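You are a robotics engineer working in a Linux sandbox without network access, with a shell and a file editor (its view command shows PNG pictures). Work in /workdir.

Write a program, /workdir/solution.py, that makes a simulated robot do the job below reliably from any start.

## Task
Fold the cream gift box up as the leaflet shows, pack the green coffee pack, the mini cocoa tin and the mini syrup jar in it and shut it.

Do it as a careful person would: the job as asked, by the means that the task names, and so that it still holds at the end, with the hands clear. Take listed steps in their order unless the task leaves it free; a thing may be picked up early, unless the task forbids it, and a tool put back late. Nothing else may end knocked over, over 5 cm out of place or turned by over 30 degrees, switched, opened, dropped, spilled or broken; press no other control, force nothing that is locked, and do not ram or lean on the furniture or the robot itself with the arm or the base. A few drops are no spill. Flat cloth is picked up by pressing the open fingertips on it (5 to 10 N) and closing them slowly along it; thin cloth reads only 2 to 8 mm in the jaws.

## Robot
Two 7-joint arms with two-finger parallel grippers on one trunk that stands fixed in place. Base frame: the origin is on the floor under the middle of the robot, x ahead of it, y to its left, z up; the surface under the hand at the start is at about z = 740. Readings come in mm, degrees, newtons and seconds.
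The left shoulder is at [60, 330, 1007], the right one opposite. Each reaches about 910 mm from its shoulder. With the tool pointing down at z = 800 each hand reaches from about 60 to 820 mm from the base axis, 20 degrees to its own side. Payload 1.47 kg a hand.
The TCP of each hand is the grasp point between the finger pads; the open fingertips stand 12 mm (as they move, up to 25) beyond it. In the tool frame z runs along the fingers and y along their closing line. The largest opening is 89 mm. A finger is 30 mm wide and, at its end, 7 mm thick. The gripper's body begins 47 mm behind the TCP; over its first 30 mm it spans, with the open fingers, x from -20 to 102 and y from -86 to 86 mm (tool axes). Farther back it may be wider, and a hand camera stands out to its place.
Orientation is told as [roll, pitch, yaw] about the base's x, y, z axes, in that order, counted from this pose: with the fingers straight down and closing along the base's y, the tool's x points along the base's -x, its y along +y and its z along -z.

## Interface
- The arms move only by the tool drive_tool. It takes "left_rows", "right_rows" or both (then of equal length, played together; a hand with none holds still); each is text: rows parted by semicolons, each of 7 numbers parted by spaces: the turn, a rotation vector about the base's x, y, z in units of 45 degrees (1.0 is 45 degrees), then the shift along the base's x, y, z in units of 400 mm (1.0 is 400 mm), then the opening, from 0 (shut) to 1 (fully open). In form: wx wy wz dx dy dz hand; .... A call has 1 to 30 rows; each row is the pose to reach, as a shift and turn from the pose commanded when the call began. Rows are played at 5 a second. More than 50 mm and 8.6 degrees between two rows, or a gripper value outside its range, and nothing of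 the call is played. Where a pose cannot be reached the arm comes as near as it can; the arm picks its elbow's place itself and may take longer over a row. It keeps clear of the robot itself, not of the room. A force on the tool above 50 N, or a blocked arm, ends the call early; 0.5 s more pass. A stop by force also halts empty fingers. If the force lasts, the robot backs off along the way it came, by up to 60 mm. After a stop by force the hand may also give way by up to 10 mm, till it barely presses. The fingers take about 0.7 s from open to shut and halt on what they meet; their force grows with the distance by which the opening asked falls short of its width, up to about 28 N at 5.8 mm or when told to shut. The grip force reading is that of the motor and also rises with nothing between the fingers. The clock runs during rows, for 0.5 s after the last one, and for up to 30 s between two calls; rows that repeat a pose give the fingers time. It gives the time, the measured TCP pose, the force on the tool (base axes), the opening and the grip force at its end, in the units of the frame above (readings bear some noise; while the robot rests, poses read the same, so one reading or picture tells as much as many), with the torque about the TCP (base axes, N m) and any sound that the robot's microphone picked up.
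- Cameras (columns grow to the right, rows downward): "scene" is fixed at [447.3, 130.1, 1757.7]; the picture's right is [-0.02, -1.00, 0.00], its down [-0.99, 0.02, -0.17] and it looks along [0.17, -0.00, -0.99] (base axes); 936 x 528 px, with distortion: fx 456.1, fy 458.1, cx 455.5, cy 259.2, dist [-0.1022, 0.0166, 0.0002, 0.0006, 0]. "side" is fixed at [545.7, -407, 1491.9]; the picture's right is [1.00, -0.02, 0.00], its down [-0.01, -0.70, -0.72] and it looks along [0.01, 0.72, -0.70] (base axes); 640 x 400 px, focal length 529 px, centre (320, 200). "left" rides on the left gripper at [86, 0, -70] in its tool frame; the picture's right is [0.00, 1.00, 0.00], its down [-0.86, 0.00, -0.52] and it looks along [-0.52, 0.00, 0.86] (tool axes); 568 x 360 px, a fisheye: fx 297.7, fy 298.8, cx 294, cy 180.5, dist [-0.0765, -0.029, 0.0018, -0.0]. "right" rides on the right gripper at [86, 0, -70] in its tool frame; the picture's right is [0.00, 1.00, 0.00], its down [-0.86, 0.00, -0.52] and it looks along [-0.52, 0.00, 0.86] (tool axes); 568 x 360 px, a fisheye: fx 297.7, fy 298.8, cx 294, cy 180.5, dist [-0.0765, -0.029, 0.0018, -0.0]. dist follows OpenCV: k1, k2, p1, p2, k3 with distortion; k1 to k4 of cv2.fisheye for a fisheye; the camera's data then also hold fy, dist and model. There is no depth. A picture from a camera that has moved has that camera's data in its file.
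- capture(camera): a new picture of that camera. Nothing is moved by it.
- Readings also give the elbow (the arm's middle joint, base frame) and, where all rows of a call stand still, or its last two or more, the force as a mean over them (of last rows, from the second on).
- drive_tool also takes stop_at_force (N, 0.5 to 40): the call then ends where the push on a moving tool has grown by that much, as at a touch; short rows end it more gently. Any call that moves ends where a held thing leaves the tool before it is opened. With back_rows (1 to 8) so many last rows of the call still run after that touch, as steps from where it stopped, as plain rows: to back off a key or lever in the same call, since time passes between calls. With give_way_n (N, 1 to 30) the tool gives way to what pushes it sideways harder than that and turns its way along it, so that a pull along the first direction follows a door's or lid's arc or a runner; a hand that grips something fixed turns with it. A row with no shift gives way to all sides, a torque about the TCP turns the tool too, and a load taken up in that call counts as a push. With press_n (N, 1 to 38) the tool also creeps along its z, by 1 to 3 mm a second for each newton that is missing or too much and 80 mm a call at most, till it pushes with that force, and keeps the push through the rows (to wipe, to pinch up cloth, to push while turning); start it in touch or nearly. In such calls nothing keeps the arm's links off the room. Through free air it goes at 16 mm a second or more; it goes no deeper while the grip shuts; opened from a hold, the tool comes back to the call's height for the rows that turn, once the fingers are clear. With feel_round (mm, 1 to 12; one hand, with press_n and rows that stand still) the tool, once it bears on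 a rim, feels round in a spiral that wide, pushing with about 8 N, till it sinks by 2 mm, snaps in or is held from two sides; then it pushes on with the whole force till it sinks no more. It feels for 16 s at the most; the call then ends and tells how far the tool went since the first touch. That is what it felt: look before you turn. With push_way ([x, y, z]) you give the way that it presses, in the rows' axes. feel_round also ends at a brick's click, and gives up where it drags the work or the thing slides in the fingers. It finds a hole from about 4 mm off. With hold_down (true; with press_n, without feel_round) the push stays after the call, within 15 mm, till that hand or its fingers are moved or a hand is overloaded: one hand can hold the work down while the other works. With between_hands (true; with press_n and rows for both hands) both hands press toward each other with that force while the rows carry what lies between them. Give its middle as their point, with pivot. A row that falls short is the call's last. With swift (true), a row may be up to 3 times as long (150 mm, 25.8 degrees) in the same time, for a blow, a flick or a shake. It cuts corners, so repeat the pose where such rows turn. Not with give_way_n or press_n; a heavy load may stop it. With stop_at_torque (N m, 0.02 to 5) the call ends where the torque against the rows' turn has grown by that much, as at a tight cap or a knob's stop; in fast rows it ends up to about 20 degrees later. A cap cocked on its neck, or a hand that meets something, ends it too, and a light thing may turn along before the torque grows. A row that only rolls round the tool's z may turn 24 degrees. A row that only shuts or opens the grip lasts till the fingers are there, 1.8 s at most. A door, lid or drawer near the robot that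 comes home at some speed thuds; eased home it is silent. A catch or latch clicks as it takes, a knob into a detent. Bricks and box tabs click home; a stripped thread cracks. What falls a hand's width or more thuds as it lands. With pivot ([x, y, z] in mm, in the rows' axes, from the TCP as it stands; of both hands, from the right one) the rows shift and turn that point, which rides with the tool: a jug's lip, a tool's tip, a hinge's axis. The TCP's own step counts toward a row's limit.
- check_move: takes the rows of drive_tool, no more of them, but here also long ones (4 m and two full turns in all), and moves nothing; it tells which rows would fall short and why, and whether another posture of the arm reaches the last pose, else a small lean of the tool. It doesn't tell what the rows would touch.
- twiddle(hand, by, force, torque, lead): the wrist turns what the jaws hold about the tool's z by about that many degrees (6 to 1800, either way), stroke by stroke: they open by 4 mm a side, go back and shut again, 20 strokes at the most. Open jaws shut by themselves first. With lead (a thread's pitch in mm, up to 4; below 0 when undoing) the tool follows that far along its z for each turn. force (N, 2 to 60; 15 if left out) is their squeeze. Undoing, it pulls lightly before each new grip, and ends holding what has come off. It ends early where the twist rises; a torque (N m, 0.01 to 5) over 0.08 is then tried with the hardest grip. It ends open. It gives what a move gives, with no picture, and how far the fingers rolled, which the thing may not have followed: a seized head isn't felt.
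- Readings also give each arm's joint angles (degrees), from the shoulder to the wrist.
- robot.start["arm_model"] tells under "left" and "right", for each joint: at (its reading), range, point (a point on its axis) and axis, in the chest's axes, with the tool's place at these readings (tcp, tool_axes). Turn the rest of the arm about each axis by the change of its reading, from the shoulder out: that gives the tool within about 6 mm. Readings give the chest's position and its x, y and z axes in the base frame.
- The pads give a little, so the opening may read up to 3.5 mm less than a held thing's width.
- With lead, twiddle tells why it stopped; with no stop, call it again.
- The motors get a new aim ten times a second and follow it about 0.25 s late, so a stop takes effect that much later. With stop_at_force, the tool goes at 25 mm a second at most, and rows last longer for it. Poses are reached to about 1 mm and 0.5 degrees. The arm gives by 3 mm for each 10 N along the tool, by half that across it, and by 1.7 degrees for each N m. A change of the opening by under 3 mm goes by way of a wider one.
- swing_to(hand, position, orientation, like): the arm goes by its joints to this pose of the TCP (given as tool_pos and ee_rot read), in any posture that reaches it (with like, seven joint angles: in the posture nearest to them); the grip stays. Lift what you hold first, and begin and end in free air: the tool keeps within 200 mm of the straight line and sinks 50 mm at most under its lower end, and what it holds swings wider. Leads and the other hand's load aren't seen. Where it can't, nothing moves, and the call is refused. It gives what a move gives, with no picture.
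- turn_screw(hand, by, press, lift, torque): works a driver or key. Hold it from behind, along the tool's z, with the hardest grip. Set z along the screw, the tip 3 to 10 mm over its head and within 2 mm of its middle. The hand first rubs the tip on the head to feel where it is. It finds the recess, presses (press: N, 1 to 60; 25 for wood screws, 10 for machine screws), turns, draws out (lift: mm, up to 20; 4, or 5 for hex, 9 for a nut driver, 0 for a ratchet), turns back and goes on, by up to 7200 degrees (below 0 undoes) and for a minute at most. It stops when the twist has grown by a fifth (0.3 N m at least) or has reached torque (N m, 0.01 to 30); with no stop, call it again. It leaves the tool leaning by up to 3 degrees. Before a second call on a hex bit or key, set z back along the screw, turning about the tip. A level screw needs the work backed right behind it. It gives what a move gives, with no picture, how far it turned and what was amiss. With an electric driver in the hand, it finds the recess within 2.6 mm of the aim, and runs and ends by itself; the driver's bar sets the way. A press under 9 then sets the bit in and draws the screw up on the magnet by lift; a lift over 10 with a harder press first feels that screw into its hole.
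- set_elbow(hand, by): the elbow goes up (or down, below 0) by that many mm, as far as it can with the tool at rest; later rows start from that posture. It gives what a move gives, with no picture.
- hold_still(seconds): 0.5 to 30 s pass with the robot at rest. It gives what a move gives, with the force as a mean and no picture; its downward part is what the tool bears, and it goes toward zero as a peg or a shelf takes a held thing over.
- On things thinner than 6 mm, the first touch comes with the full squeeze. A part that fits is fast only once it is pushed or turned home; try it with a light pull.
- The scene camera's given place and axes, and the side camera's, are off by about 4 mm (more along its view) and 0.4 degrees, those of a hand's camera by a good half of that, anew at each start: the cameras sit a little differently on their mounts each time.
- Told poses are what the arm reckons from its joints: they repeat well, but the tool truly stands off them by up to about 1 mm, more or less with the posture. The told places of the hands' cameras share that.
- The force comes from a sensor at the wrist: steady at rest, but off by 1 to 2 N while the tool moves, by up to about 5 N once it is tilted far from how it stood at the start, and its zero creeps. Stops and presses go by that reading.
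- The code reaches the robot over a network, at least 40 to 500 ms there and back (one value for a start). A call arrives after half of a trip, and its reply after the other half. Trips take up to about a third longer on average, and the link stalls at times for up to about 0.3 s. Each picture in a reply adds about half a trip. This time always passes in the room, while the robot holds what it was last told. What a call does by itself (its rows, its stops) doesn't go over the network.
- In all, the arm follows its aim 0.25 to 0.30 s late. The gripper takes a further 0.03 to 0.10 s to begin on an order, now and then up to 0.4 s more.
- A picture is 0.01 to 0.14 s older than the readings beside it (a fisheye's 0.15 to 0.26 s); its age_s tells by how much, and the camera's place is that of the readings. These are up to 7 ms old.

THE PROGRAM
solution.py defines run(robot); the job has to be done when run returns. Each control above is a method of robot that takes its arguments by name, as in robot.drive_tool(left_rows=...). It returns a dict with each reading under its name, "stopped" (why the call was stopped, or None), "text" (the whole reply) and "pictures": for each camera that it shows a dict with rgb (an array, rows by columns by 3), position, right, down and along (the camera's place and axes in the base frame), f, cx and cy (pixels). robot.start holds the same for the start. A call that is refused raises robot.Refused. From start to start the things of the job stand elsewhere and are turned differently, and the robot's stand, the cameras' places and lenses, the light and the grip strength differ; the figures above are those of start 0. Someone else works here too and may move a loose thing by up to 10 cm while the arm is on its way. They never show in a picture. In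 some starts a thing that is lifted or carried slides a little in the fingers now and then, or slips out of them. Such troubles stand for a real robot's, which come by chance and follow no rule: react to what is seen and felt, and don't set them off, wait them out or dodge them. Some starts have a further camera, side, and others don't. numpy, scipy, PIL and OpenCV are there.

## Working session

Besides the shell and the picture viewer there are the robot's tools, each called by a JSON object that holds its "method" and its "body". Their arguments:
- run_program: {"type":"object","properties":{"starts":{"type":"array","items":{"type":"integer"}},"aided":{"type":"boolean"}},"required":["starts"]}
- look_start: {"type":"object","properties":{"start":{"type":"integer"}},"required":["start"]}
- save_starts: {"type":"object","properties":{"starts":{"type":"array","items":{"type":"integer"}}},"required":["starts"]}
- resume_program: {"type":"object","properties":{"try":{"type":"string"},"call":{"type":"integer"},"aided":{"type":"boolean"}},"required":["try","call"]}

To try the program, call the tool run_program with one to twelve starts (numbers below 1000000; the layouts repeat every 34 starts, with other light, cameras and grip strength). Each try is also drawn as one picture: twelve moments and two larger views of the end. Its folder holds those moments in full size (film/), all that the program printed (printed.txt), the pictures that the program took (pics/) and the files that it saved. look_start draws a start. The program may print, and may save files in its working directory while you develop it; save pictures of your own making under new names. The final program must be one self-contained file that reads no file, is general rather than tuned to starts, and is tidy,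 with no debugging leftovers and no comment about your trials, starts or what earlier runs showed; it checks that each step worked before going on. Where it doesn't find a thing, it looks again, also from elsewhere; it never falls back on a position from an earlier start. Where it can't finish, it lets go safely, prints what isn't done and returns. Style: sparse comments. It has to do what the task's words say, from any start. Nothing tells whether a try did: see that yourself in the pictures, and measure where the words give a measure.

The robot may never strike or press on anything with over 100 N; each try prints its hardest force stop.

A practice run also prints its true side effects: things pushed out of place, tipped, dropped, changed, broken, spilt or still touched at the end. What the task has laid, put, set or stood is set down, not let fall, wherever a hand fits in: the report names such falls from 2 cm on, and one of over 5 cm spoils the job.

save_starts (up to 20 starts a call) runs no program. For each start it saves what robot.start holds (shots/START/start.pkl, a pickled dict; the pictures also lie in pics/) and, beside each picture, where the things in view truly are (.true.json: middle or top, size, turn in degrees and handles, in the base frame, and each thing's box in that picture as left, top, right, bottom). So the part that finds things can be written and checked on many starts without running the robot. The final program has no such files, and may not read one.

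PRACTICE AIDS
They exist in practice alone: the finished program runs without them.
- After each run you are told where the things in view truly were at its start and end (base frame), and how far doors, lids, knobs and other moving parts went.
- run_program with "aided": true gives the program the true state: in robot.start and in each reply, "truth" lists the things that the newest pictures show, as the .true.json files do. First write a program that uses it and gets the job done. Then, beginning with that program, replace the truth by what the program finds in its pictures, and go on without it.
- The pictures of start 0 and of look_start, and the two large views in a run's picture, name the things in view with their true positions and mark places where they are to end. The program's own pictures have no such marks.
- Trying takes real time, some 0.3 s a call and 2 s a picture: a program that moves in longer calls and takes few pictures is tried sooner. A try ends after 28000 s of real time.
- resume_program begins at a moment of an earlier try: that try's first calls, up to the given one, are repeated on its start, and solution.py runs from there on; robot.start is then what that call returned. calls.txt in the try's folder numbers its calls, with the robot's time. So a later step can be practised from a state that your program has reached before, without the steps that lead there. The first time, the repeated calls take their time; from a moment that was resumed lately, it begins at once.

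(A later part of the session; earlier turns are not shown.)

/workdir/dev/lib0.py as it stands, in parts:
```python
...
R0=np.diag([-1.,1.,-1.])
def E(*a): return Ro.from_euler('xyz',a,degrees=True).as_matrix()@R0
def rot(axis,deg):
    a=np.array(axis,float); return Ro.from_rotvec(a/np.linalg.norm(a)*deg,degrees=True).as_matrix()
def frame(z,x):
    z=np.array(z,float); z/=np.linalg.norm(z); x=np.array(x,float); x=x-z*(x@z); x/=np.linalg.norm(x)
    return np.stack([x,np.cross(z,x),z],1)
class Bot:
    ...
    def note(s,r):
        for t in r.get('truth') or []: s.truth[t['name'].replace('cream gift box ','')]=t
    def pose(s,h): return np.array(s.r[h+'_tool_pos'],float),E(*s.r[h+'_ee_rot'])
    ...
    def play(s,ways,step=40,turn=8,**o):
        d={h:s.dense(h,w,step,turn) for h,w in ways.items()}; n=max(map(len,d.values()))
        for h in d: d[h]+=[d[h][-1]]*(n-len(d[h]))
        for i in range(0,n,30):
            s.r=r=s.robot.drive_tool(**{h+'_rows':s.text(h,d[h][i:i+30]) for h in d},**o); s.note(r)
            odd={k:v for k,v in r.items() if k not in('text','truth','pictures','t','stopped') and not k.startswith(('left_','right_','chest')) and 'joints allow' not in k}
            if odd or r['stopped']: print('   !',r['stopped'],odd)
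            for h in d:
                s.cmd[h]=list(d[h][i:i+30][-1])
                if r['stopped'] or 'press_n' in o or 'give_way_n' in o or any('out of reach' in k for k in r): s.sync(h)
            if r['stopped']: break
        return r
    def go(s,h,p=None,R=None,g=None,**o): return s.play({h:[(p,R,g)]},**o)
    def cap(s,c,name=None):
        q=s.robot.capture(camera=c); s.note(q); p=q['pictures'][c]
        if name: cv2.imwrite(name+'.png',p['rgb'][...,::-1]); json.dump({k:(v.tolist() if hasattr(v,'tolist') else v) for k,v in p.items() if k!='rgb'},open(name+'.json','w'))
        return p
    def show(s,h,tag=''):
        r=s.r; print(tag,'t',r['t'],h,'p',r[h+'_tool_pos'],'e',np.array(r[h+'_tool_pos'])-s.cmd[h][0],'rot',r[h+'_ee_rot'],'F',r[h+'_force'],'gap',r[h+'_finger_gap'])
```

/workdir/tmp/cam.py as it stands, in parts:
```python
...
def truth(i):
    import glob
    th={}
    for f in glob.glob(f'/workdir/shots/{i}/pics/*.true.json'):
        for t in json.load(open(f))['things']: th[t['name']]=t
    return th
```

View /workdir/tmp/a.png

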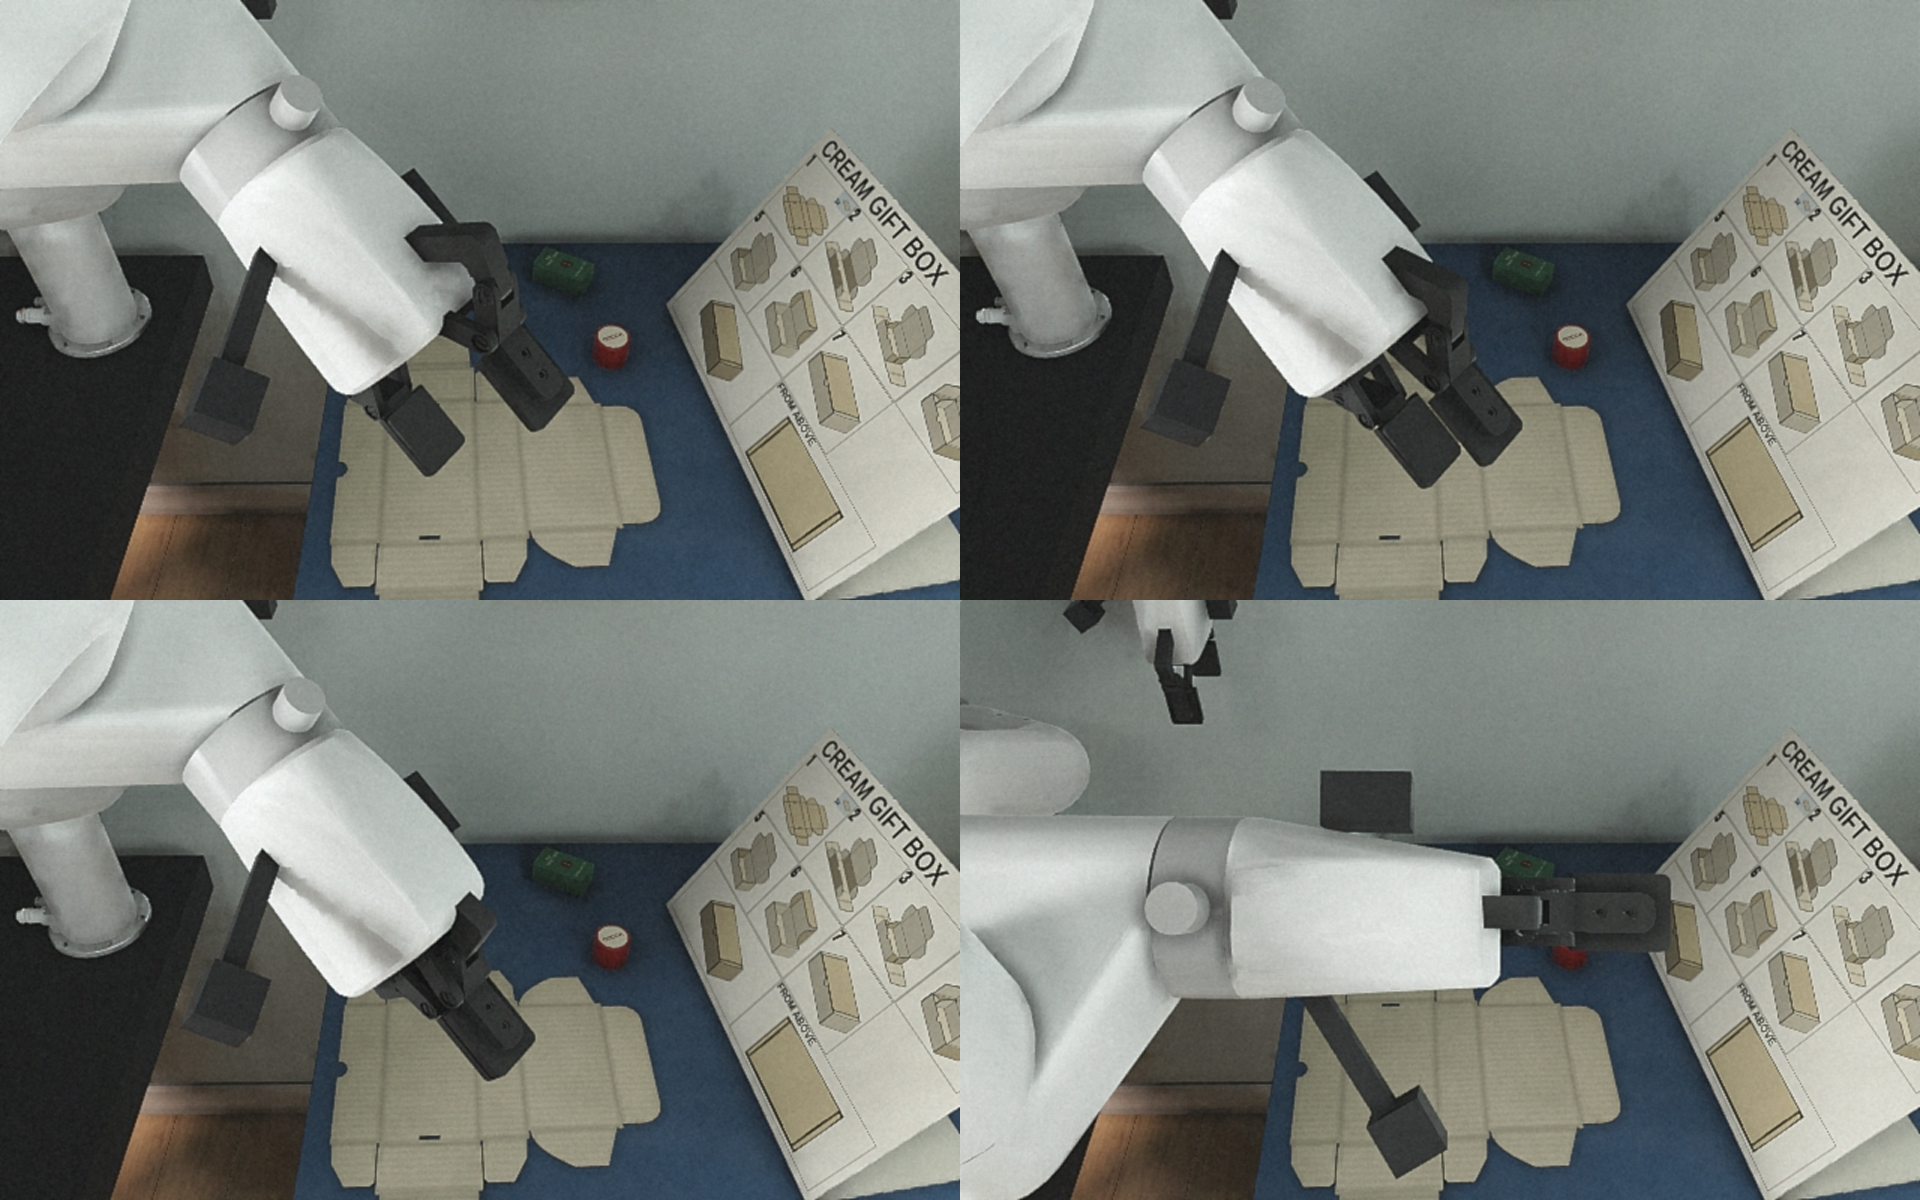

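View /workdir/tmp/b.png

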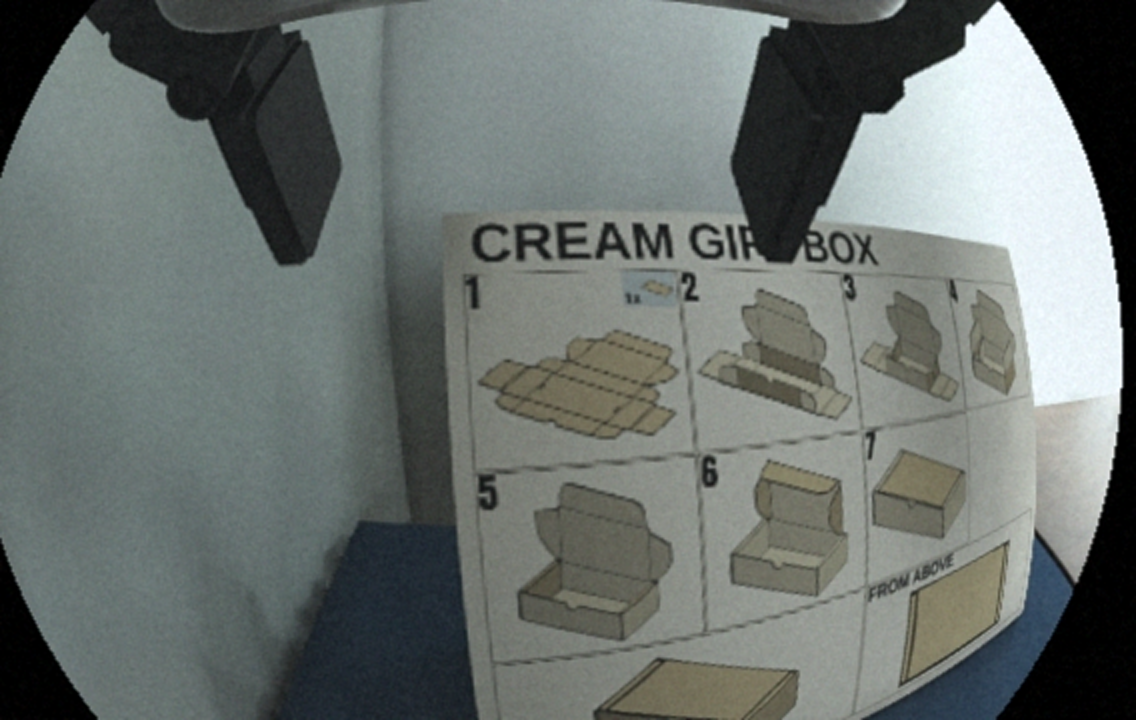

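```bash
cd /workdir; sed -i "s/and 'joints allow' not in k}/and 'joints allow' not in k and not k.startswith('stopped')}/; s/print('   !',r\['stopped'\],odd)/print('   !',(r['stopped'] or '')[:70],odd)/" dev/lib0.py; cat >> dev/lib0.py <<'E'
TIP=23.7
def ang(b,*keys):
    print('     ',{k:v['now'] for k,v in b.truth.items() if 'now' in v and (abs(v['now'])>1 if not keys else k in keys)},b.truth['cream gift box']['centre'],b.truth['cream gift box']['yaw'],b.truth['cream gift box']['tilt'])
class Box:
    def __init__(s,x,y,yaw): s.o=np.array([x,y,740.]); s.R=rot([0,0,1],yaw)
    def tip(s,p,R,g=0):
        R=s.R@R; return s.o+s.R@np.array(p,float)-R[:,2]*TIP,R,g
    def where(s,b,h):
        p,R=b.pose(h); return s.R.T@(p+R[:,2]*TIP-s.o)
X,Y,Z=np.eye(3)
E
cat dev/lib0.py - > solution.py <<'E'
def run(robot):
    b=Bot(robot); sd=robot.start['pictures']['side']; al=sd['along']; dn=sd['down']
    c=sd['position']+al*330
    b.go('right',[480,-170,1100])
    b.go('right',c+sd['right']*70,frame(sd['right'],dn))
    b.go('right',c+sd['right']*70,frame(sd['right'],al)); b.show('right'); b.cap('side','g_open'); print(b.pose('right'))
    b.go('right',g=0.5); robot.hold_still(seconds=1); b.cap('side','g_half')
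    b.go('right',g=0); robot.hold_still(seconds=1); b.cap('side','g_shut'); print(b.pose('right'))
    b.go('right',c+sd['right']*70,frame(sd['right'],dn))
    b.go('right',[400,-100,950],E(0,0,0))
    B=Box(500.3,100,1.5)
    RL=rot(X,-25)@R0; RR=rot(X,15)@R0
    b.play({'left':[B.tip([25,60,100],RL),B.tip([25,60,15],RL)]})
    b.play({'left':[B.tip([25,60,0],RL)]},step=2,stop_at_force=3); b.show('left')
    b.play({'left':[(None,None,None)]*5},press_n=10,push_way=[0,0,-1],hold_down=True); b.show('left')
    RR=R0
    b.play({'right':[B.tip([-125,-40,60],RR),B.tip([-125,-40,10],RR)]})
    b.play({'right':[B.tip([-125,-40,0.5],RR)]},step=3); b.show('right')
    b.play({'right':[B.tip([-110,-40,0.5],RR)]},step=1,stop_at_force=2); b.show('right'); print(B.where(b,'right')); ang(b)
    u=B.where(b,'right')[0]
    b.play({'right':[B.tip([u+1,-40,0.5],RR)]},step=1); b.show('right');
    for du,w in [(1,3),(1.5,6),(2.5,10),(5,15),(10,18),(20,20),(35,25),(48,30),(55,35)]:
        b.play({'right':[B.tip([u+du,-40,w],RR)]},step=1.5); b.show('right',str((du,w))); ang(b)
    b.cap('right','r1'); b.cap('side','s1')
    b.play({'right':[B.tip([u,-40,35],RR)]},step=5); b.show('right'); b.cap('side','s2'); ang(b)
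    b.r=robot.hold_still(seconds=10); b.note(b.r); ang(b)
    for du in (60,65,70,75):
        b.play({'right':[B.tip([u+du,-40,30],RR)]},step=5); b.show('right',str(du)); ang(b)
        b.play({'right':[B.tip([u+10,-40,30],RR)]},step=10); ang(b)
    b.r=robot.hold_still(seconds=20); b.note(b.r); ang(b); b.cap('side','s3'); ang(b)
E
```

```text
(no output)
```

{"method": "run_program", "body": {"starts": [0], "aided": true}}

```text
start 0: the program ran to its end; ended at 102 s after 43 calls; force stops 0; side effects: gift is still touched; picture: runs/005_start0/film.png
truly, at the start (base frame, mm): cream gift box middle [500.0, 100.0, 741.0], turned -89.0 degrees; green coffee pack middle [675.0, 408.0, 756.0], turned -120.0 degrees; cream gift box inside top [504.0, 100.0, 743.0], turned -89.0 degrees; mini cocoa tin middle [722.0, 264.0, 758.0], turned 23.0 degrees; mini syrup jar middle [490.0, 388.0, 760.0], turned 74.0 degrees; cream gift box right front ear middle [428.0, -14.0, 741.0], turned to -0.0 degrees (shut 90.0, open 0.0); cream gift box right outer wall middle [503.0, -19.0, 741.0], turned to -0.0 degrees (shut 90.0, open 0.0); cream gift box front wall middle [424.0, 98.0, 741.0], turned to 0.0 degrees (shut 90.0, open 0.0); cream gift box right wall top middle [504.0, -48.0, 741.0], turned to -0.0 degrees (shut 90.0, open 0.0); cream gift box right inner wall middle [505.0, -76.0, 741.0], turned to 0.0 degrees (shut 90.0, open 0.0); cream gift box right back ear middle [579.0, -10.0, 741.0], turned to 0.0 degrees (shut 90.0, open 0.0); cream gift box back wall middle [577.0, 102.0, 741.0], turned to -0.0 degrees (shut 90.0, open 0.0); cream gift box left front ear middle [422.0, 210.0, 741.0], turned to -0.0 degrees (shut 90.0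, open 0.0); cream gift box left outer wall middle [497.0, 219.0, 741.0], turned to -0.0 degrees (shut 90.0, open 0.0); cream gift box right lid wing middle [656.0, 3.0, 741.0], turned to 0.0 degrees (shut 90.0, open 0.0); cream gift box lid middle [653.0, 104.0, 741.0], turned to -0.0 degrees (shut 90.0, open 0.0)
truly, at the end (base frame, mm): cream gift box middle [501.0, 100.0, 741.0], turned -89.0 degrees; green coffee pack middle [675.0, 408.0, 756.0], turned -120.0 degrees; cream gift box inside top [505.0, 100.0, 743.0], turned -89.0 degrees; mini cocoa tin middle [722.0, 264.0, 758.0], turned 23.0 degrees; mini syrup jar middle [490.0, 388.0, 760.0], turned 74.0 degrees; cream gift box left outer wall middle [498.0, 219.0, 741.0], turned to 0.0 degrees (shut 90.0, open 0.0); cream gift box left back ear middle [574.0, 214.0, 742.0], turned to 0.0 degrees (shut 90.0, open 0.0); cream gift box front wall middle [424.0, 98.0, 742.0], turned to 0.0 degrees (shut 90.0, open 0.0); cream gift box left wall top middle [497.0, 248.0, 742.0], turned to -0.0 degrees (shut 90.0, open 0.0); cream gift box back wall middle [578.0, 102.0, 741.0], turned to 0.0 degrees (shut 90.0, open 0.0); cream gift box right front ear middle [428.0, -14.0, 742.0], turned to -0.0 degrees (shut 90.0, open 0.0); cream gift box left inner wall middle [497.0, 276.0, 742.0], turned to -0.0 degrees (shut 90.0, open 0.0); cream gift box left front ear middle [422.0, 210.0, 742.0], turned to 0.0 degrees (shut 90.0, open 0.0); cream gift box left lid wing middle [652.0, 204.0, 741.0], turned to 0.0 degrees (shut 90.0, open 0.0); cream gift box lid middle [653.0, 103.0, 742.0], turned to -0.0 degrees (shut 90.0, open 0.0); cream gift box right outer wall middle [504.0, -19.0, 742.0], turned to 0.0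 degrees (shut 90.0, open 0.0)
truly, parts that move: cream gift box right front ear turns from 90 (shut) to 0 (open) degrees: -0 at the start, -0 to -0 on the way, -0 at the end; cream gift box right outer wall turns from 90 (shut) to 0 (open) degrees: -0 at the start, -0 to -0 on the way, 0 at the end; cream gift box front wall turns from 90 (shut) to 0 (open) degrees: 0 at the start, 0 to 0 on the way, 0 at the end; cream gift box right wall top turns from 90 (shut) to 0 (open) degrees: -0 at the start, -0 to -0 on the way, -0 at the end; cream gift box right inner wall turns from 90 (shut) to 0 (open) degrees: 0 at the start, 0 to 0 on the way, 0 at the end; cream gift box right back ear turns from 90 (shut) to 0 (open) degrees: 0 at the start, 0 to 0 on the way, 0 at the end; cream gift box back wall turns from 90 (shut) to 0 (open) degrees: -0 at the start, -0 to -0 on the way, 0 at the end; cream gift box left front ear turns from 90 (shut) to 0 (open) degrees: -0 at the start, -0 to -0 on the way, 0 at the end
.0
[-125.   -40.     0.4]
      {} [501.0, 100.0, 741.0] -89.0 0
 t 33.0 right p [377.6, 56.8, 764.2] e [0.2 0.  0. ] rot [0.2, -0.2, 1.6] F [0.1, 0.0, 0.3] gap 0.0
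(1, 3) t 34.0 right p [378.3, 56.7, 766.6] e [ 0.9 -0.1 -0.1] rot [0.2, -0.2, 1.6] F [0.2, 0.2, 0.1] gap 0.0
      {} [501.0, 100.0, 741.0] -89.0 0
(1.5, 6) t 35.2 right p [377.9, 56.7, 770.5] e [ 0.  -0.1  0.8] rot [0.2, -0.2, 1.6] F [-0.1, 0.2, 0.4] gap 0.0
      {} [501.0, 100.0, 741.0] -89.0 0
(2.5, 10) t 36.4 right p [378.7, 57.5, 773.9] e [-0.2  0.7  0.2] rot [0.2, -0.2, 1.6] F [0.0, 0.2, 0.2] gap 0.0
      {} [501.0, 100.0, 741.0] -89.0 0
(5, 15) t 37.8 right p [381.7, 57.0, 778.8] e [0.3 0.1 0.1] rot [0.2, -0.2, 1.6] F [0.0, 0.6, 0.3] gap 0.0
      {} [501.0, 100.0, 741.0] -89.0 0
(10, 18) t 39.2 right p [386.6, 56.7, 782.2] e [ 0.2 -0.3  0.5] rot [0.2, -0.2, 1.6] F [-0.1, 0.1, -0.2] gap 0.0
      {} [501.0, 100.0, 741.0] -89.0 0
(20, 20) t 41.2 right p [397.1, 57.1, 784.1] e [ 0.7 -0.2  0.4] rot [0.2, -0.2, 1.5] F [-0.1, 0.3, 0.3] gap 0.0
      {} [501.0, 100.0, 741.0] -89.0 0
(35, 25) t 44.0 right p [412.4, 58.6, 789.5] e [1.  0.9 0.8] rot [0.2, -0.2, 1.6] F [0.2, 0.3, 0.0] gap 0.0
      {} [501.0, 100.0, 741.0] -89.0 0
(48, 30) t 46.6 right p [424.7, 57.9, 794.4] e [ 0.3 -0.1  0.7] rot [0.2, -0.2, 1.6] F [0.2, 0.0, 0.2] gap 0.0
      {} [501.0, 100.0, 741.0] -89.0 0
(55, 35) t 48.4 right p [432.1, 58.3, 799.2] e [0.7 0.1 0.5] rot [0.2, -0.2, 1.6] F [-0.4, 0.4, 0.2] gap 0.0
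      {} [501.0, 100.0, 741.0] -89.0 0
 t 51.4 right p [376.7, 57.3, 799.0] e [0.3 0.6 0.3] rot [0.2, -0.2, 1.6] F [0.3, -0.2, 0.2] gap 0.0
      {} [501.0, 100.0, 741.0] -89.0 0
      {} [501.0, 100.0, 741.0] -89.0 0
60 t 65.3 right p [436.5, 58.5, 794.2] e [0.1 0.2 0.5] rot [0.2, -0.2, 1.6] F [-0.1, -0.2, 0.3] gap 0.0
      {} [501.0, 100.0, 741.0] -89.0 0
      {} [501.0, 100.0, 741.0] -89.0 0
65 t 69.7 right p [442.3, 58.0, 794.4] e [ 0.9 -0.4  0.7] rot [0.2, -0.2, 1.5] F [-0.2, 0.3, 0.2] gap 0.0
      {} [501.0, 100.0, 741.0] -89.0 0
      {} [501.0, 100.0, 741.0] -89.0 0
70 t 74.5 right p [447.0, 58.5, 794.0] e [ 0.6 -0.1  0.3] rot [0.2, -0.1, 1.5] F [-0.4, 0.3, 0.2] gap 0.0
      {} [501.0, 100.0, 741.0] -89.0 0
      {} [501.0, 100.0, 741.0] -89.0 0
75 t 79.5 right p [451.6, 58.5, 793.8] e [ 0.2 -0.2  0.1] rot [0.2, -0.2, 1.6] F [-0.3, 0.4, 0.2] gap 0.0
      {} [501.0, 100.0, 741.0] -89.0 0
      {} [501.0, 100.0, 741.0] -89.0 0
      {} [501.0, 100.0, 741.0] -89.0 0
      {} [501.0, 100.0, 741.0] -89.0 0
```

```bash
cd /workdir/runs/; cd $(ls | tail -1); cat printed.txt | cut -c1-220; python3 -c "
import cv2,numpy as np
ims=[cv2.resize(cv2.imread(f'{n}.png')[60:340,100:520],None,fx=2,fy=2,interpolation=cv2.INTER_CUBIC) for n in ['g_open','g_half','g_shut']]+[cv2.resize(cv2.imread('s3.png')[120:,80:500],None,fx=2,fy=2)]
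cv2.imwrite('/workdir/tmp/a.png',np.vstack([np.hstack(ims[:2]),np.hstack(ims[2:])]))"
```

```text
 t 8.1 right p [619.6, -171.9, 1261.7] e [0.2 0.  0.3] rot [89.9, -44.2, -91.1] F [-0.6, -0.8, 0.5] gap 88.7
(array([ 619.6, -171.9, 1261.7]), array([[ 0. ,  0. ,  1. ],
       [ 0.7,  0.7, -0. ],
       [-0.7,  0.7, -0. ]]))
(array([ 619.4, -171.8, 1261.8]), array([[ 0. ,  0. ,  1. ],
       [ 0.7,  0.7, -0. ],
       [-0.7,  0.7, -0. ]]))
   ! stopped in row 8 (left hand): the force on the tool changed by as much {}
 t 25.6 left p [524.3, 170.9, 765.5] e [0. 0. 0.] rot [-24.9, 0.0, 1.5] F [-0.8, 0.1, 1.0] gap 0.0
 t 27.2 left p [524.1, 171.0, 764.4] e [0. 0. 0.] rot [-25.1, 0.0, 1.5] F [-4.6, 0.0, 10.3] gap 0.0
 t 30.8 right p [376.1, 56.7, 764.9] e [-0.3 -0.   0.7] rot [0.2, -0.2, 1.6] F [-0.1, 0.0, 0.3] gap 0.0
   ! stopped in row 3 (right hand): the force on the tool changed by as muc {}
 t 32.0 right p [376.3, 56.7, 764.1] e [0. 0. 0.] rot [0.2, -0.2, 1.6] F [0.1, 0.0, 0.5] gap 0.0
[-125.   -40.     0.4]
      {} [501.0, 100.0, 741.0] -89.0 0
 t 33.0 right p [377.6, 56.8, 764.2] e [0.2 0.  0. ] rot [0.2, -0.2, 1.6] F [0.1, 0.0, 0.3] gap 0.0
(1, 3) t 34.0 right p [378.3, 56.7, 766.6] e [ 0.9 -0.1 -0.1] rot [0.2, -0.2, 1.6] F [0.2, 0.2, 0.1] gap 0.0
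      {} [501.0, 100.0, 741.0] -89.0 0
(1.5, 6) t 35.2 right p [377.9, 56.7, 770.5] e [ 0.  -0.1  0.8] rot [0.2, -0.2, 1.6] F [-0.1, 0.2, 0.4] gap 0.0
      {} [501.0, 100.0, 741.0] -89.0 0
(2.5, 10) t 36.4 right p [378.7, 57.5, 773.9] e [-0.2  0.7  0.2] rot [0.2, -0.2, 1.6] F [0.0, 0.2, 0.2] gap 0.0
      {} [501.0, 100.0, 741.0] -89.0 0
(5, 15) t 37.8 right p [381.7, 57.0, 778.8] e [0.3 0.1 0.1] rot [0.2, -0.2, 1.6] F [0.0, 0.6, 0.3] gap 0.0
      {} [501.0, 100.0, 741.0] -89.0 0
(10, 18) t 39.2 right p [386.6, 56.7, 782.2] e [ 0.2 -0.3  0.5] rot [0.2, -0.2, 1.6] F [-0.1, 0.1, -0.2] gap 0.0
      {} [501.0, 100.0, 741.0] -89.0 0
(20, 20) t 41.2 right p [397.1, 57.1, 784.1] e [ 0.7 -0.2  0.4] rot [0.2, -0.2, 1.5] F [-0.1, 0.3, 0.3] gap 0.0
      {} [501.0, 100.0, 741.0] -89.0 0
(35, 25) t 44.0 right p [412.4, 58.6, 789.5] e [1.  0.9 0.8] rot [0.2, -0.2, 1.6] F [0.2, 0.3, 0.0] gap 0.0
      {} [501.0, 100.0, 741.0] -89.0 0
(48, 30) t 46.6 right p [424.7, 57.9, 794.4] e [ 0.3 -0.1  0.7] rot [0.2, -0.2, 1.6] F [0.2, 0.0, 0.2] gap 0.0
      {} [501.0, 100.0, 741.0] -89.0 0
(55, 35) t 48.4 right p [432.1, 58.3, 799.2] e [0.7 0.1 0.5] rot [0.2, -0.2, 1.6] F [-0.4, 0.4, 0.2] gap 0.0
      {} [501.0, 100.0, 741.0] -89.0 0
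 t 51.4 right p [376.7, 57.3, 799.0] e [0.3 0.6 0.3] rot [0.2, -0.2, 1.6] F [0.3, -0.2, 0.2] gap 0.0
      {} [501.0, 100.0, 741.0] -89.0 0
      {} [501.0, 100.0, 741.0] -89.0 0
60 t 65.3 right p [436.5, 58.5, 794.2] e [0.1 0.2 0.5] rot [0.2, -0.2, 1.6] F [-0.1, -0.2, 0.3] gap 0.0
      {} [501.0, 100.0, 741.0] -89.0 0
      {} [501.0, 100.0, 741.0] -89.0 0
65 t 69.7 right p [442.3, 58.0, 794.4] e [ 0.9 -0.4  0.7] rot [0.2, -0.2, 1.5] F [-0.2, 0.3, 0.2] gap 0.0
      {} [501.0, 100.0, 741.0] -89.0 0
      {} [501.0, 100.0, 741.0] -89.0 0
70 t 74.5 right p [447.0, 58.5, 794.0] e [ 0.6 -0.1  0.3] rot [0.2, -0.1, 1.5] F [-0.4, 0.3, 0.2] gap 0.0
      {} [501.0, 100.0, 741.0] -89.0 0
      {} [501.0, 100.0, 741.0] -89.0 0
75 t 79.5 right p [451.6, 58.5, 793.8] e [ 0.2 -0.2  0.1] rot [0.2, -0.2, 1.6] F [-0.3, 0.4, 0.2] gap 0.0
      {} [501.0, 100.0, 741.0] -89.0 0
      {} [501.0, 100.0, 741.0] -89.0 0
      {} [501.0, 100.0, 741.0] -89.0 0
      {} [501.0, 100.0, 741.0] -89.0 0
```

View /workdir/tmp/a.png

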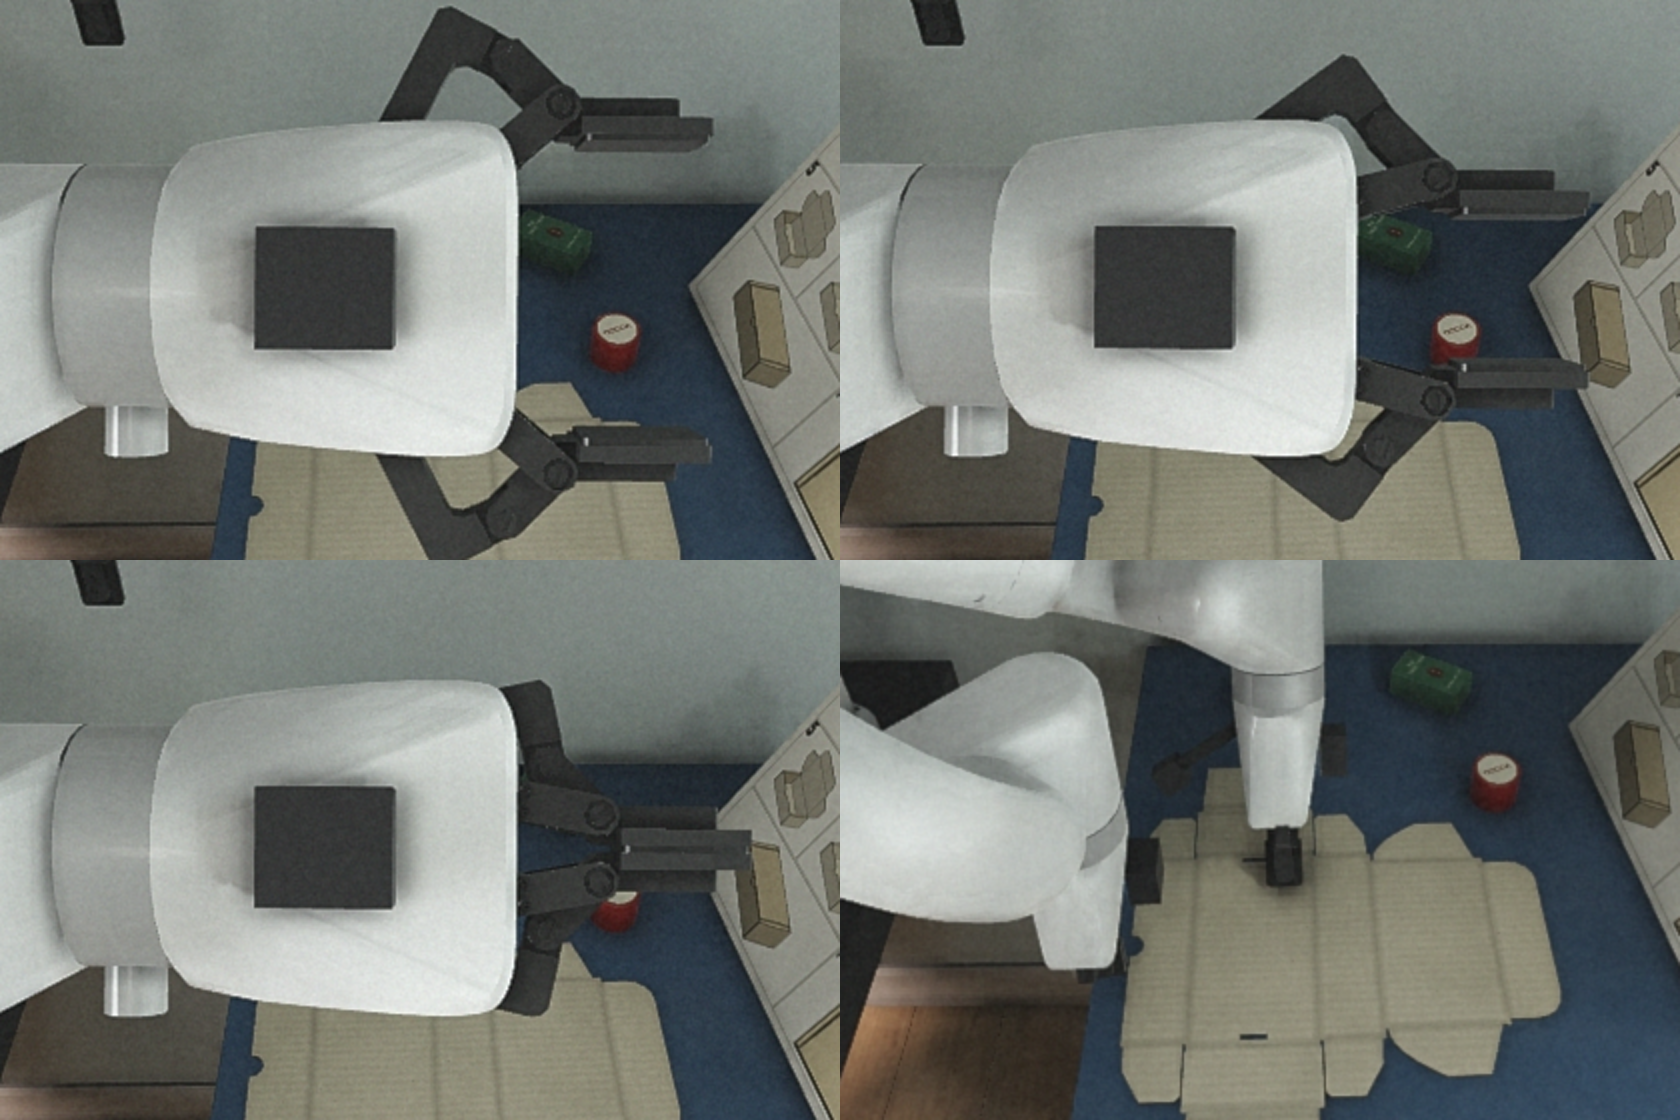

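```bash
cd /workdir; cat >> dev/lib0.py <<'E'
import builtins
_log=open('log.txt','w')
def print(*a): builtins.print(*a,file=_log,flush=True)
def st(b,B,h,tag=''):
    print(tag,'t',b.r['t'],h[0],B.where(b,h),'F',B.R.T@b.r[h+'_force'],{k:v['now'] for k,v in b.truth.items() if 'now' in v and abs(v['now'])>1},b.truth['cream gift box']['centre'],b.truth['cream gift box']['yaw'],b.truth['cream gift box']['tilt'])
E
cat dev/lib0.py - > solution.py <<'E'
def run(robot):
    b=Bot(robot)
    B=Box(500.3,100,1.5)
    RL=rot(X,-25)@R0; RR=R0
    b.play({'left':[B.tip([25,60,100],RL),B.tip([25,60,15],RL)],'right':[B.tip([-125,-40,150],RR)]})
    b.play({'left':[B.tip([25,60,0],RL)]},step=2,stop_at_force=3); b.show('left')
    b.play({'left':[(None,None,None)]*5},press_n=12,push_way=[0,0,-1],hold_down=True); b.show('left')
    b.play({'right':[B.tip([-125,-40,60],RR),B.tip([-125,-40,10],RR)]})
    b.play({'right':[B.tip([-122,-40,1],RR)]},step=3); st(b,B,'right')
    for u in np.arange(-119,-110,1.):
        b.play({'right':[B.tip([u,-40,1],RR)]},step=1); st(b,B,'right')
        if b.r['right_force'][0]<-3: break
    for du,w in [(0,3),(0.5,6),(1.5,10),(4,15),(10,18),(20,20),(35,25),(48,30),(53,35)]:
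        b.play({'right':[B.tip([u+du,-40,w],RR)]},step=1.5); st(b,B,'right')
    b.cap('right','r1'); b.cap('side','s1')
    b.play({'right':[B.tip([u,-40,35],RR)]},step=5); b.cap('side','s2'); st(b,B,'right')
    b.r=robot.hold_still(seconds=10); b.note(b.r); st(b,B,'right')
    for du in (60,65,70,75):
        b.play({'right':[B.tip([u+du,-40,30],RR)]},step=5); st(b,B,'right')
        b.play({'right':[B.tip([u+10,-40,30],RR)]},step=10); st(b,B,'right')
    b.r=robot.hold_still(seconds=20); b.note(b.r); st(b,B,'right'); b.cap('side','s3');st(b,B,'right')
E
cat > last.sh <<'E'
#!/bin/bash
cd /workdir/runs; d=$(ls | sort -n | tail -1); echo $d; cd $d; cut -c1-${W:-260} log.txt | tail -${N:-80}; tail -5 printed.txt
[ $# -gt 0 ] && python3 - "$@" <<'P'
import cv2,sys,numpy as np,os
ims=[]
for n in sys.argv[1:]:
    if not os.path.exists(n+'.png'): continue
    i=cv2.imread(n+'.png')
    if i.shape[0]==360: i=i[::-1,::-1]
    if i.shape[0]==528: i=i[100:400,230:710]
    i=cv2.resize(i,(640,400)).copy(); cv2.putText(i,n,(5,20),0,.7,(0,255,255),2); ims.append(i)
c=2 if len(ims)<=4 else 3
while len(ims)%c: ims.append(ims[0]*0)
cv2.imwrite('/workdir/tmp/a.png',np.vstack([np.hstack(ims[k:k+c]) for k in range(0,len(ims),c)]))
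P
true
E
chmod +x last.sh
```

```text
(no output)
```

{"method": "run_program", "body": {"starts": [0], "aided": true}}

```text
start 0: the program ran to its end; ended at 85 s after 36 calls; force stops 0; side effects: gift is still touched; picture: runs/006_start0/film.png
truly, at the start (base frame, mm): cream gift box middle [500.0, 100.0, 741.0], turned -89.0 degrees; green coffee pack middle [675.0, 408.0, 756.0], turned -120.0 degrees; cream gift box inside top [504.0, 100.0, 743.0], turned -89.0 degrees; mini cocoa tin middle [722.0, 264.0, 758.0], turned 23.0 degrees; mini syrup jar middle [490.0, 388.0, 760.0], turned 74.0 degrees; cream gift box right front ear middle [428.0, -14.0, 741.0], turned to -0.0 degrees (shut 90.0, open 0.0); cream gift box right outer wall middle [503.0, -19.0, 741.0], turned to -0.0 degrees (shut 90.0, open 0.0); cream gift box front wall middle [424.0, 98.0, 741.0], turned to 0.0 degrees (shut 90.0, open 0.0); cream gift box right wall top middle [504.0, -48.0, 741.0], turned to -0.0 degrees (shut 90.0, open 0.0); cream gift box right inner wall middle [505.0, -76.0, 741.0], turned to 0.0 degrees (shut 90.0, open 0.0); cream gift box right back ear middle [579.0, -10.0, 741.0], turned to 0.0 degrees (shut 90.0, open 0.0); cream gift box back wall middle [577.0, 102.0, 741.0], turned to -0.0 degrees (shut 90.0, open 0.0); cream gift box left front ear middle [422.0, 210.0, 741.0], turned to -0.0 degrees (shut 90.0, open 0.0); cream gift box left outer wall middle [497.0, 219.0, 741.0], turned to -0.0 degrees (shut 90.0, open 0.0); cream gift box right lid wing middle [656.0, 3.0, 741.0], turned to 0.0 degrees (shut 90.0, open 0.0); cream gift box lid middle [653.0, 104.0, 741.0], turned to -0.0 degrees (shut 90.0, open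 0.0)
truly, at the end (base frame, mm): cream gift box middle [504.0, 100.0, 741.0], turned -88.0 degrees; green coffee pack middle [675.0, 408.0, 756.0], turned -120.0 degrees; cream gift box inside top [508.0, 100.0, 743.0], turned -88.0 degrees; mini cocoa tin middle [722.0, 264.0, 758.0], turned 23.0 degrees; mini syrup jar middle [490.0, 388.0, 760.0], turned 74.0 degrees; cream gift box left outer wall middle [499.0, 219.0, 742.0], turned to 0.0 degrees (shut 90.0, open 0.0); cream gift box left back ear middle [575.0, 215.0, 742.0], turned to 0.0 degrees (shut 90.0, open 0.0); cream gift box front wall middle [427.0, 96.0, 742.0], turned to 1.1 degrees (shut 90.0, open 0.0); cream gift box left wall top middle [498.0, 247.0, 742.0], turned to -0.0 degrees (shut 90.0, open 0.0); cream gift box back wall middle [581.0, 103.0, 741.0], turned to 0.0 degrees (shut 90.0, open 0.0); cream gift box right front ear middle [433.0, -16.0, 742.0], turned to -0.0 degrees (shut 90.0, open 0.0); cream gift box left front ear middle [424.0, 209.0, 742.0], turned to 0.0 degrees (shut 90.0, open 0.0); cream gift box left inner wall middle [497.0, 275.0, 742.0], turned to -0.0 degrees (shut 90.0, open 0.0); cream gift box left lid wing middle [653.0, 206.0, 741.0], turned to 0.0 degrees (shut 90.0, open 0.0); cream gift box right outer wall middle [509.0, -19.0, 742.0], turned to 0.0 degrees (shut 90.0, open 0.0); cream gift box lid middle [656.0, 106.0, 742.0], turned to -0.0 degrees (shut 90.0, open 0.0)
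truly, parts that move: cream gift box right front ear turns from 90 (shut) to 0 (open) degrees: -0 at the start, -0 to -0 on the way, -0 at the end; cream gift box right outer wall turns from 90 (shut) to 0 (open) degrees: -0 at the start, -0 to -0 on the way, 0 at the end; cream gift box front wall turns from 90 (shut) to 0 (open) degrees: 0 at the start, 0 to 1.8 on the way, 1.1 at the end; cream gift box right wall top turns from 90 (shut) to 0 (open) degrees: -0 at the start, -0 to -0 on the way, -0 at the end; cream gift box right inner wall turns from 90 (shut) to 0 (open) degrees: 0 at the start, 0 to 0 on the way, 0 at the end; cream gift box right back ear turns from 90 (shut) to 0 (open) degrees: 0 at the start, 0 to 0 on the way, 0 at the end; cream gift box back wall turns from 90 (shut) to 0 (open) degrees: -0 at the start, -0 to -0 on the way, 0 at the end; cream gift box left front ear turns from 90 (shut) to 0 (open) degrees: -0 at the start, -0 to -0 on the way, 0 at the end
```

```bash
cd /workdir; ./last.sh r1 s1 s2 s3
```

```text
006_start0
   ! stopped in row 8 (left hand): the force on the tool changed by as much {}
 t 5.3 left p [523.5, 169.9, 765.5] e [0. 0. 0.] rot [-25.0, 0.0, 1.6] F [-0.9, 0.1, 1.3] gap 0.0
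 t 6.9 left p [523.8, 170.1, 764.3] e [0. 0. 0.] rot [-25.2, 0.0, 1.5] F [-5.1, 0.1, 11.9] gap 0.0
 t 9.9 r [-122.4  -40.6    1.3] F [-0.2 -0.2  0.3] {} [501.0, 100.0, 741.0] -89.0 0
 t 11.1 r [-119.4  -39.8    1.4] F [-0.1  0.1  0.7] {} [501.0, 100.0, 741.0] -89.0 0
 t 11.9 r [-118.6  -40.1    1.6] F [-0.2 -0.3  0.3] {} [501.0, 100.0, 741.0] -89.0 0
 t 12.7 r [-117.7  -40.     1.8] F [-0.  -0.3  0.1] {} [501.0, 100.0, 741.0] -89.0 0
 t 13.6 r [-116.6  -40.     0.9] F [-1.5 -0.4  0.6] {} [501.0, 100.0, 741.0] -89.0 0
 t 14.4 r [-116.3  -40.4    0.9] F [-1.9 -0.6  0.2] {} [501.0, 100.0, 741.0] -88.0 0
 t 15.2 r [-115.1  -40.6    1.1] F [-3.  -1.   0.9] {} [502.0, 100.0, 741.0] -88.0 0
 t 16.0 r [-114.5  -40.5    0.8] F [-3.4 -1.5  0.9] {} [503.0, 100.0, 741.0] -88.0 0
 t 17.0 r [-113.8  -40.8    2.8] F [-2.  -0.3  0.1] {'front wall': 1.8} [503.0, 100.0, 741.0] -88.0 0
 t 18.4 r [-112.4  -40.4    6.3] F [-0.1  0.   0.2] {'front wall': 1.2} [504.0, 100.0, 741.0] -88.0 0
 t 19.6 r [-112.3  -40.3   10. ] F [0.  0.2 0.3] {'front wall': 1.2} [504.0, 100.0, 741.0] -88.0 0
 t 20.9 r [-109.2  -40.9   15.3] F [-0.  -0.1  0.4] {'front wall': 1.2} [504.0, 100.0, 741.0] -88.0 0
 t 22.6 r [-103.4  -40.8   18.3] F [0.1 0.2 0.1] {'front wall': 1.2} [504.0, 100.0, 741.0] -88.0 0
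 t 24.6 r [-93.1 -39.9  19.8] F [-0.1  0.3  0.2] {'front wall': 1.2} [504.0, 100.0, 741.0] -88.0 0
 t 27.3 r [-78.6 -40.6  25.2] F [0.  0.2 0.1] {'front wall': 1.1} [504.0, 100.0, 741.0] -88.0 0
 t 29.9 r [-66.  -40.1  30.3] F [0.1 0.1 0.3] {'front wall': 1.1} [504.0, 100.0, 741.0] -88.0 0
 t 31.5 r [-60.8 -40.1  34.9] F [-0.2  0.   0.2] {'front wall': 1.1} [504.0, 100.0, 741.0] -88.0 0
 t 34.6 r [-113.2  -40.    34.9] F [0.2 0.2 0. ] {'front wall': 1.1} [504.0, 100.0, 741.0] -88.0 0
 t 45.3 r [-113.1  -40.    35.1] F [0.2 0.2 0.3] {'front wall': 1.1} [504.0, 100.0, 741.0] -88.0 0
 t 48.5 r [-53.1 -40.6  29.8] F [0.  0.3 0.1] {'front wall': 1.1} [504.0, 100.0, 741.0] -88.0 0
 t 50.1 r [-103.6  -40.3   30.4] F [-0.1  0.1  0.5] {'front wall': 1.1} [504.0, 100.0, 741.0] -88.0 0
 t 52.9 r [-47.5 -40.6  29.6] F [-0.3  0.2  0.6] {'front wall': 1.1} [504.0, 100.0, 741.0] -88.0 0
 t 54.7 r [-103.7  -40.3   29.9] F [0.2 0.1 0.1] {'front wall': 1.1} [504.0, 100.0, 741.0] -88.0 0
 t 57.7 r [-43.7 -40.2  29.8] F [-0.1  0.2  0.3] {'front wall': 1.1} [504.0, 100.0, 741.0] -88.0 0
 t 59.5 r [-103.4  -40.4   30.2] F [-0.1  0.6 -0.2] {'front wall': 1.1} [504.0, 100.0, 741.0] -88.0 0
 t 62.7 r [-38.2 -39.9  30. ] F [-0.2  0.   0.1] {'front wall': 1.1} [504.0, 100.0, 741.0] -88.0 0
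 t 64.7 r [-103.7  -40.5   30.1] F [-0.1 -0.1  0.1] {'front wall': 1.1} [504.0, 100.0, 741.0] -88.0 0
 t 85.3 r [-103.3  -40.6   30.1] F [0.  0.2 0.3] {'front wall': 1.1} [504.0, 100.0, 741.0] -88.0 0
 t 85.3 r [-103.3  -40.6   30.1] F [0.  0.2 0.3] {'front wall': 1.1} [504.0, 100.0, 741.0] -88.0 0
```

```bash
cd /workdir; cat dev/lib0.py - > solution.py <<'E'
def run(robot):
    b=Bot(robot)
    B=Box(500.3,100,1.5)
    RL=rot(X,-35)@rot(Z,-60)@R0; RR=rot(X,10)@R0; RR=R0
    V=30
    b.play({'left':[B.tip([30,V,100],RL),B.tip([30,V,15],RL)],'right':[B.tip([-125,V,150],RR)]})
    b.play({'left':[B.tip([30,V,0],RL)]},step=2,stop_at_force=3); b.show('left')
    b.play({'left':[(None,None,None)]*5},press_n=20,push_way=[0,0,-1],hold_down=True); b.show('left')
    b.play({'right':[B.tip([-125,V,60],RR),B.tip([-125,V,10],RR)]})
    b.play({'right':[B.tip([-120,V,.5],RR)]},step=3); st(b,B,'right')
    b.play({'right':[(None,None,None)]*5},press_n=5,push_way=list(B.R@X)); st(b,B,'right')
    for dw in [2,2,3,3,4,4,4,4]:
        b.play({'right':[(b.cmd['right'][0]+[0,0,dw],None,None)]},step=1,press_n=5,push_way=list(B.R@X)); st(b,B,'right')
        if b.truth['front wall']['now']>25 or B.where(b,'right')[0]>-100: break
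    b.cap('right','r1'); b.cap('side','s1')
    u=-116
    b.play({'right':[B.tip([-125,V,B.where(b,'right')[2]],RR)]},step=5); st(b,B,'right')
    RR=rot(Y,-30)@R0
    b.play({'right':[B.tip([-125,V,10],RR)]},step=5); st(b,B,'right')
    for uu,w in [(-110,10),(-100,12),(-90,15),(-80,20),(-70,25),(-65,25)]:
        b.play({'right':[B.tip([uu,V,w],RR)]},step=2); st(b,B,'right')
    b.play({'right':[B.tip([-100,V,25],RR)]},step=5);st(b,B,'right')
    b.r=robot.hold_still(seconds=10); b.note(b.r); st(b,B,'right');  b.cap('side','s2')
    for uu in (-60,-55,-50,-45):
        b.play({'right':[B.tip([uu,V,25],RR)]},step=5); st(b,B,'right')
        b.play({'right':[B.tip([-100,V,25],RR)]},step=10); st(b,B,'right')
    b.r=robot.hold_still(seconds=20); b.note(b.r); st(b,B,'right'); b.cap('side','s3');st(b,B,'right')
E
```

```text
(no output)
```

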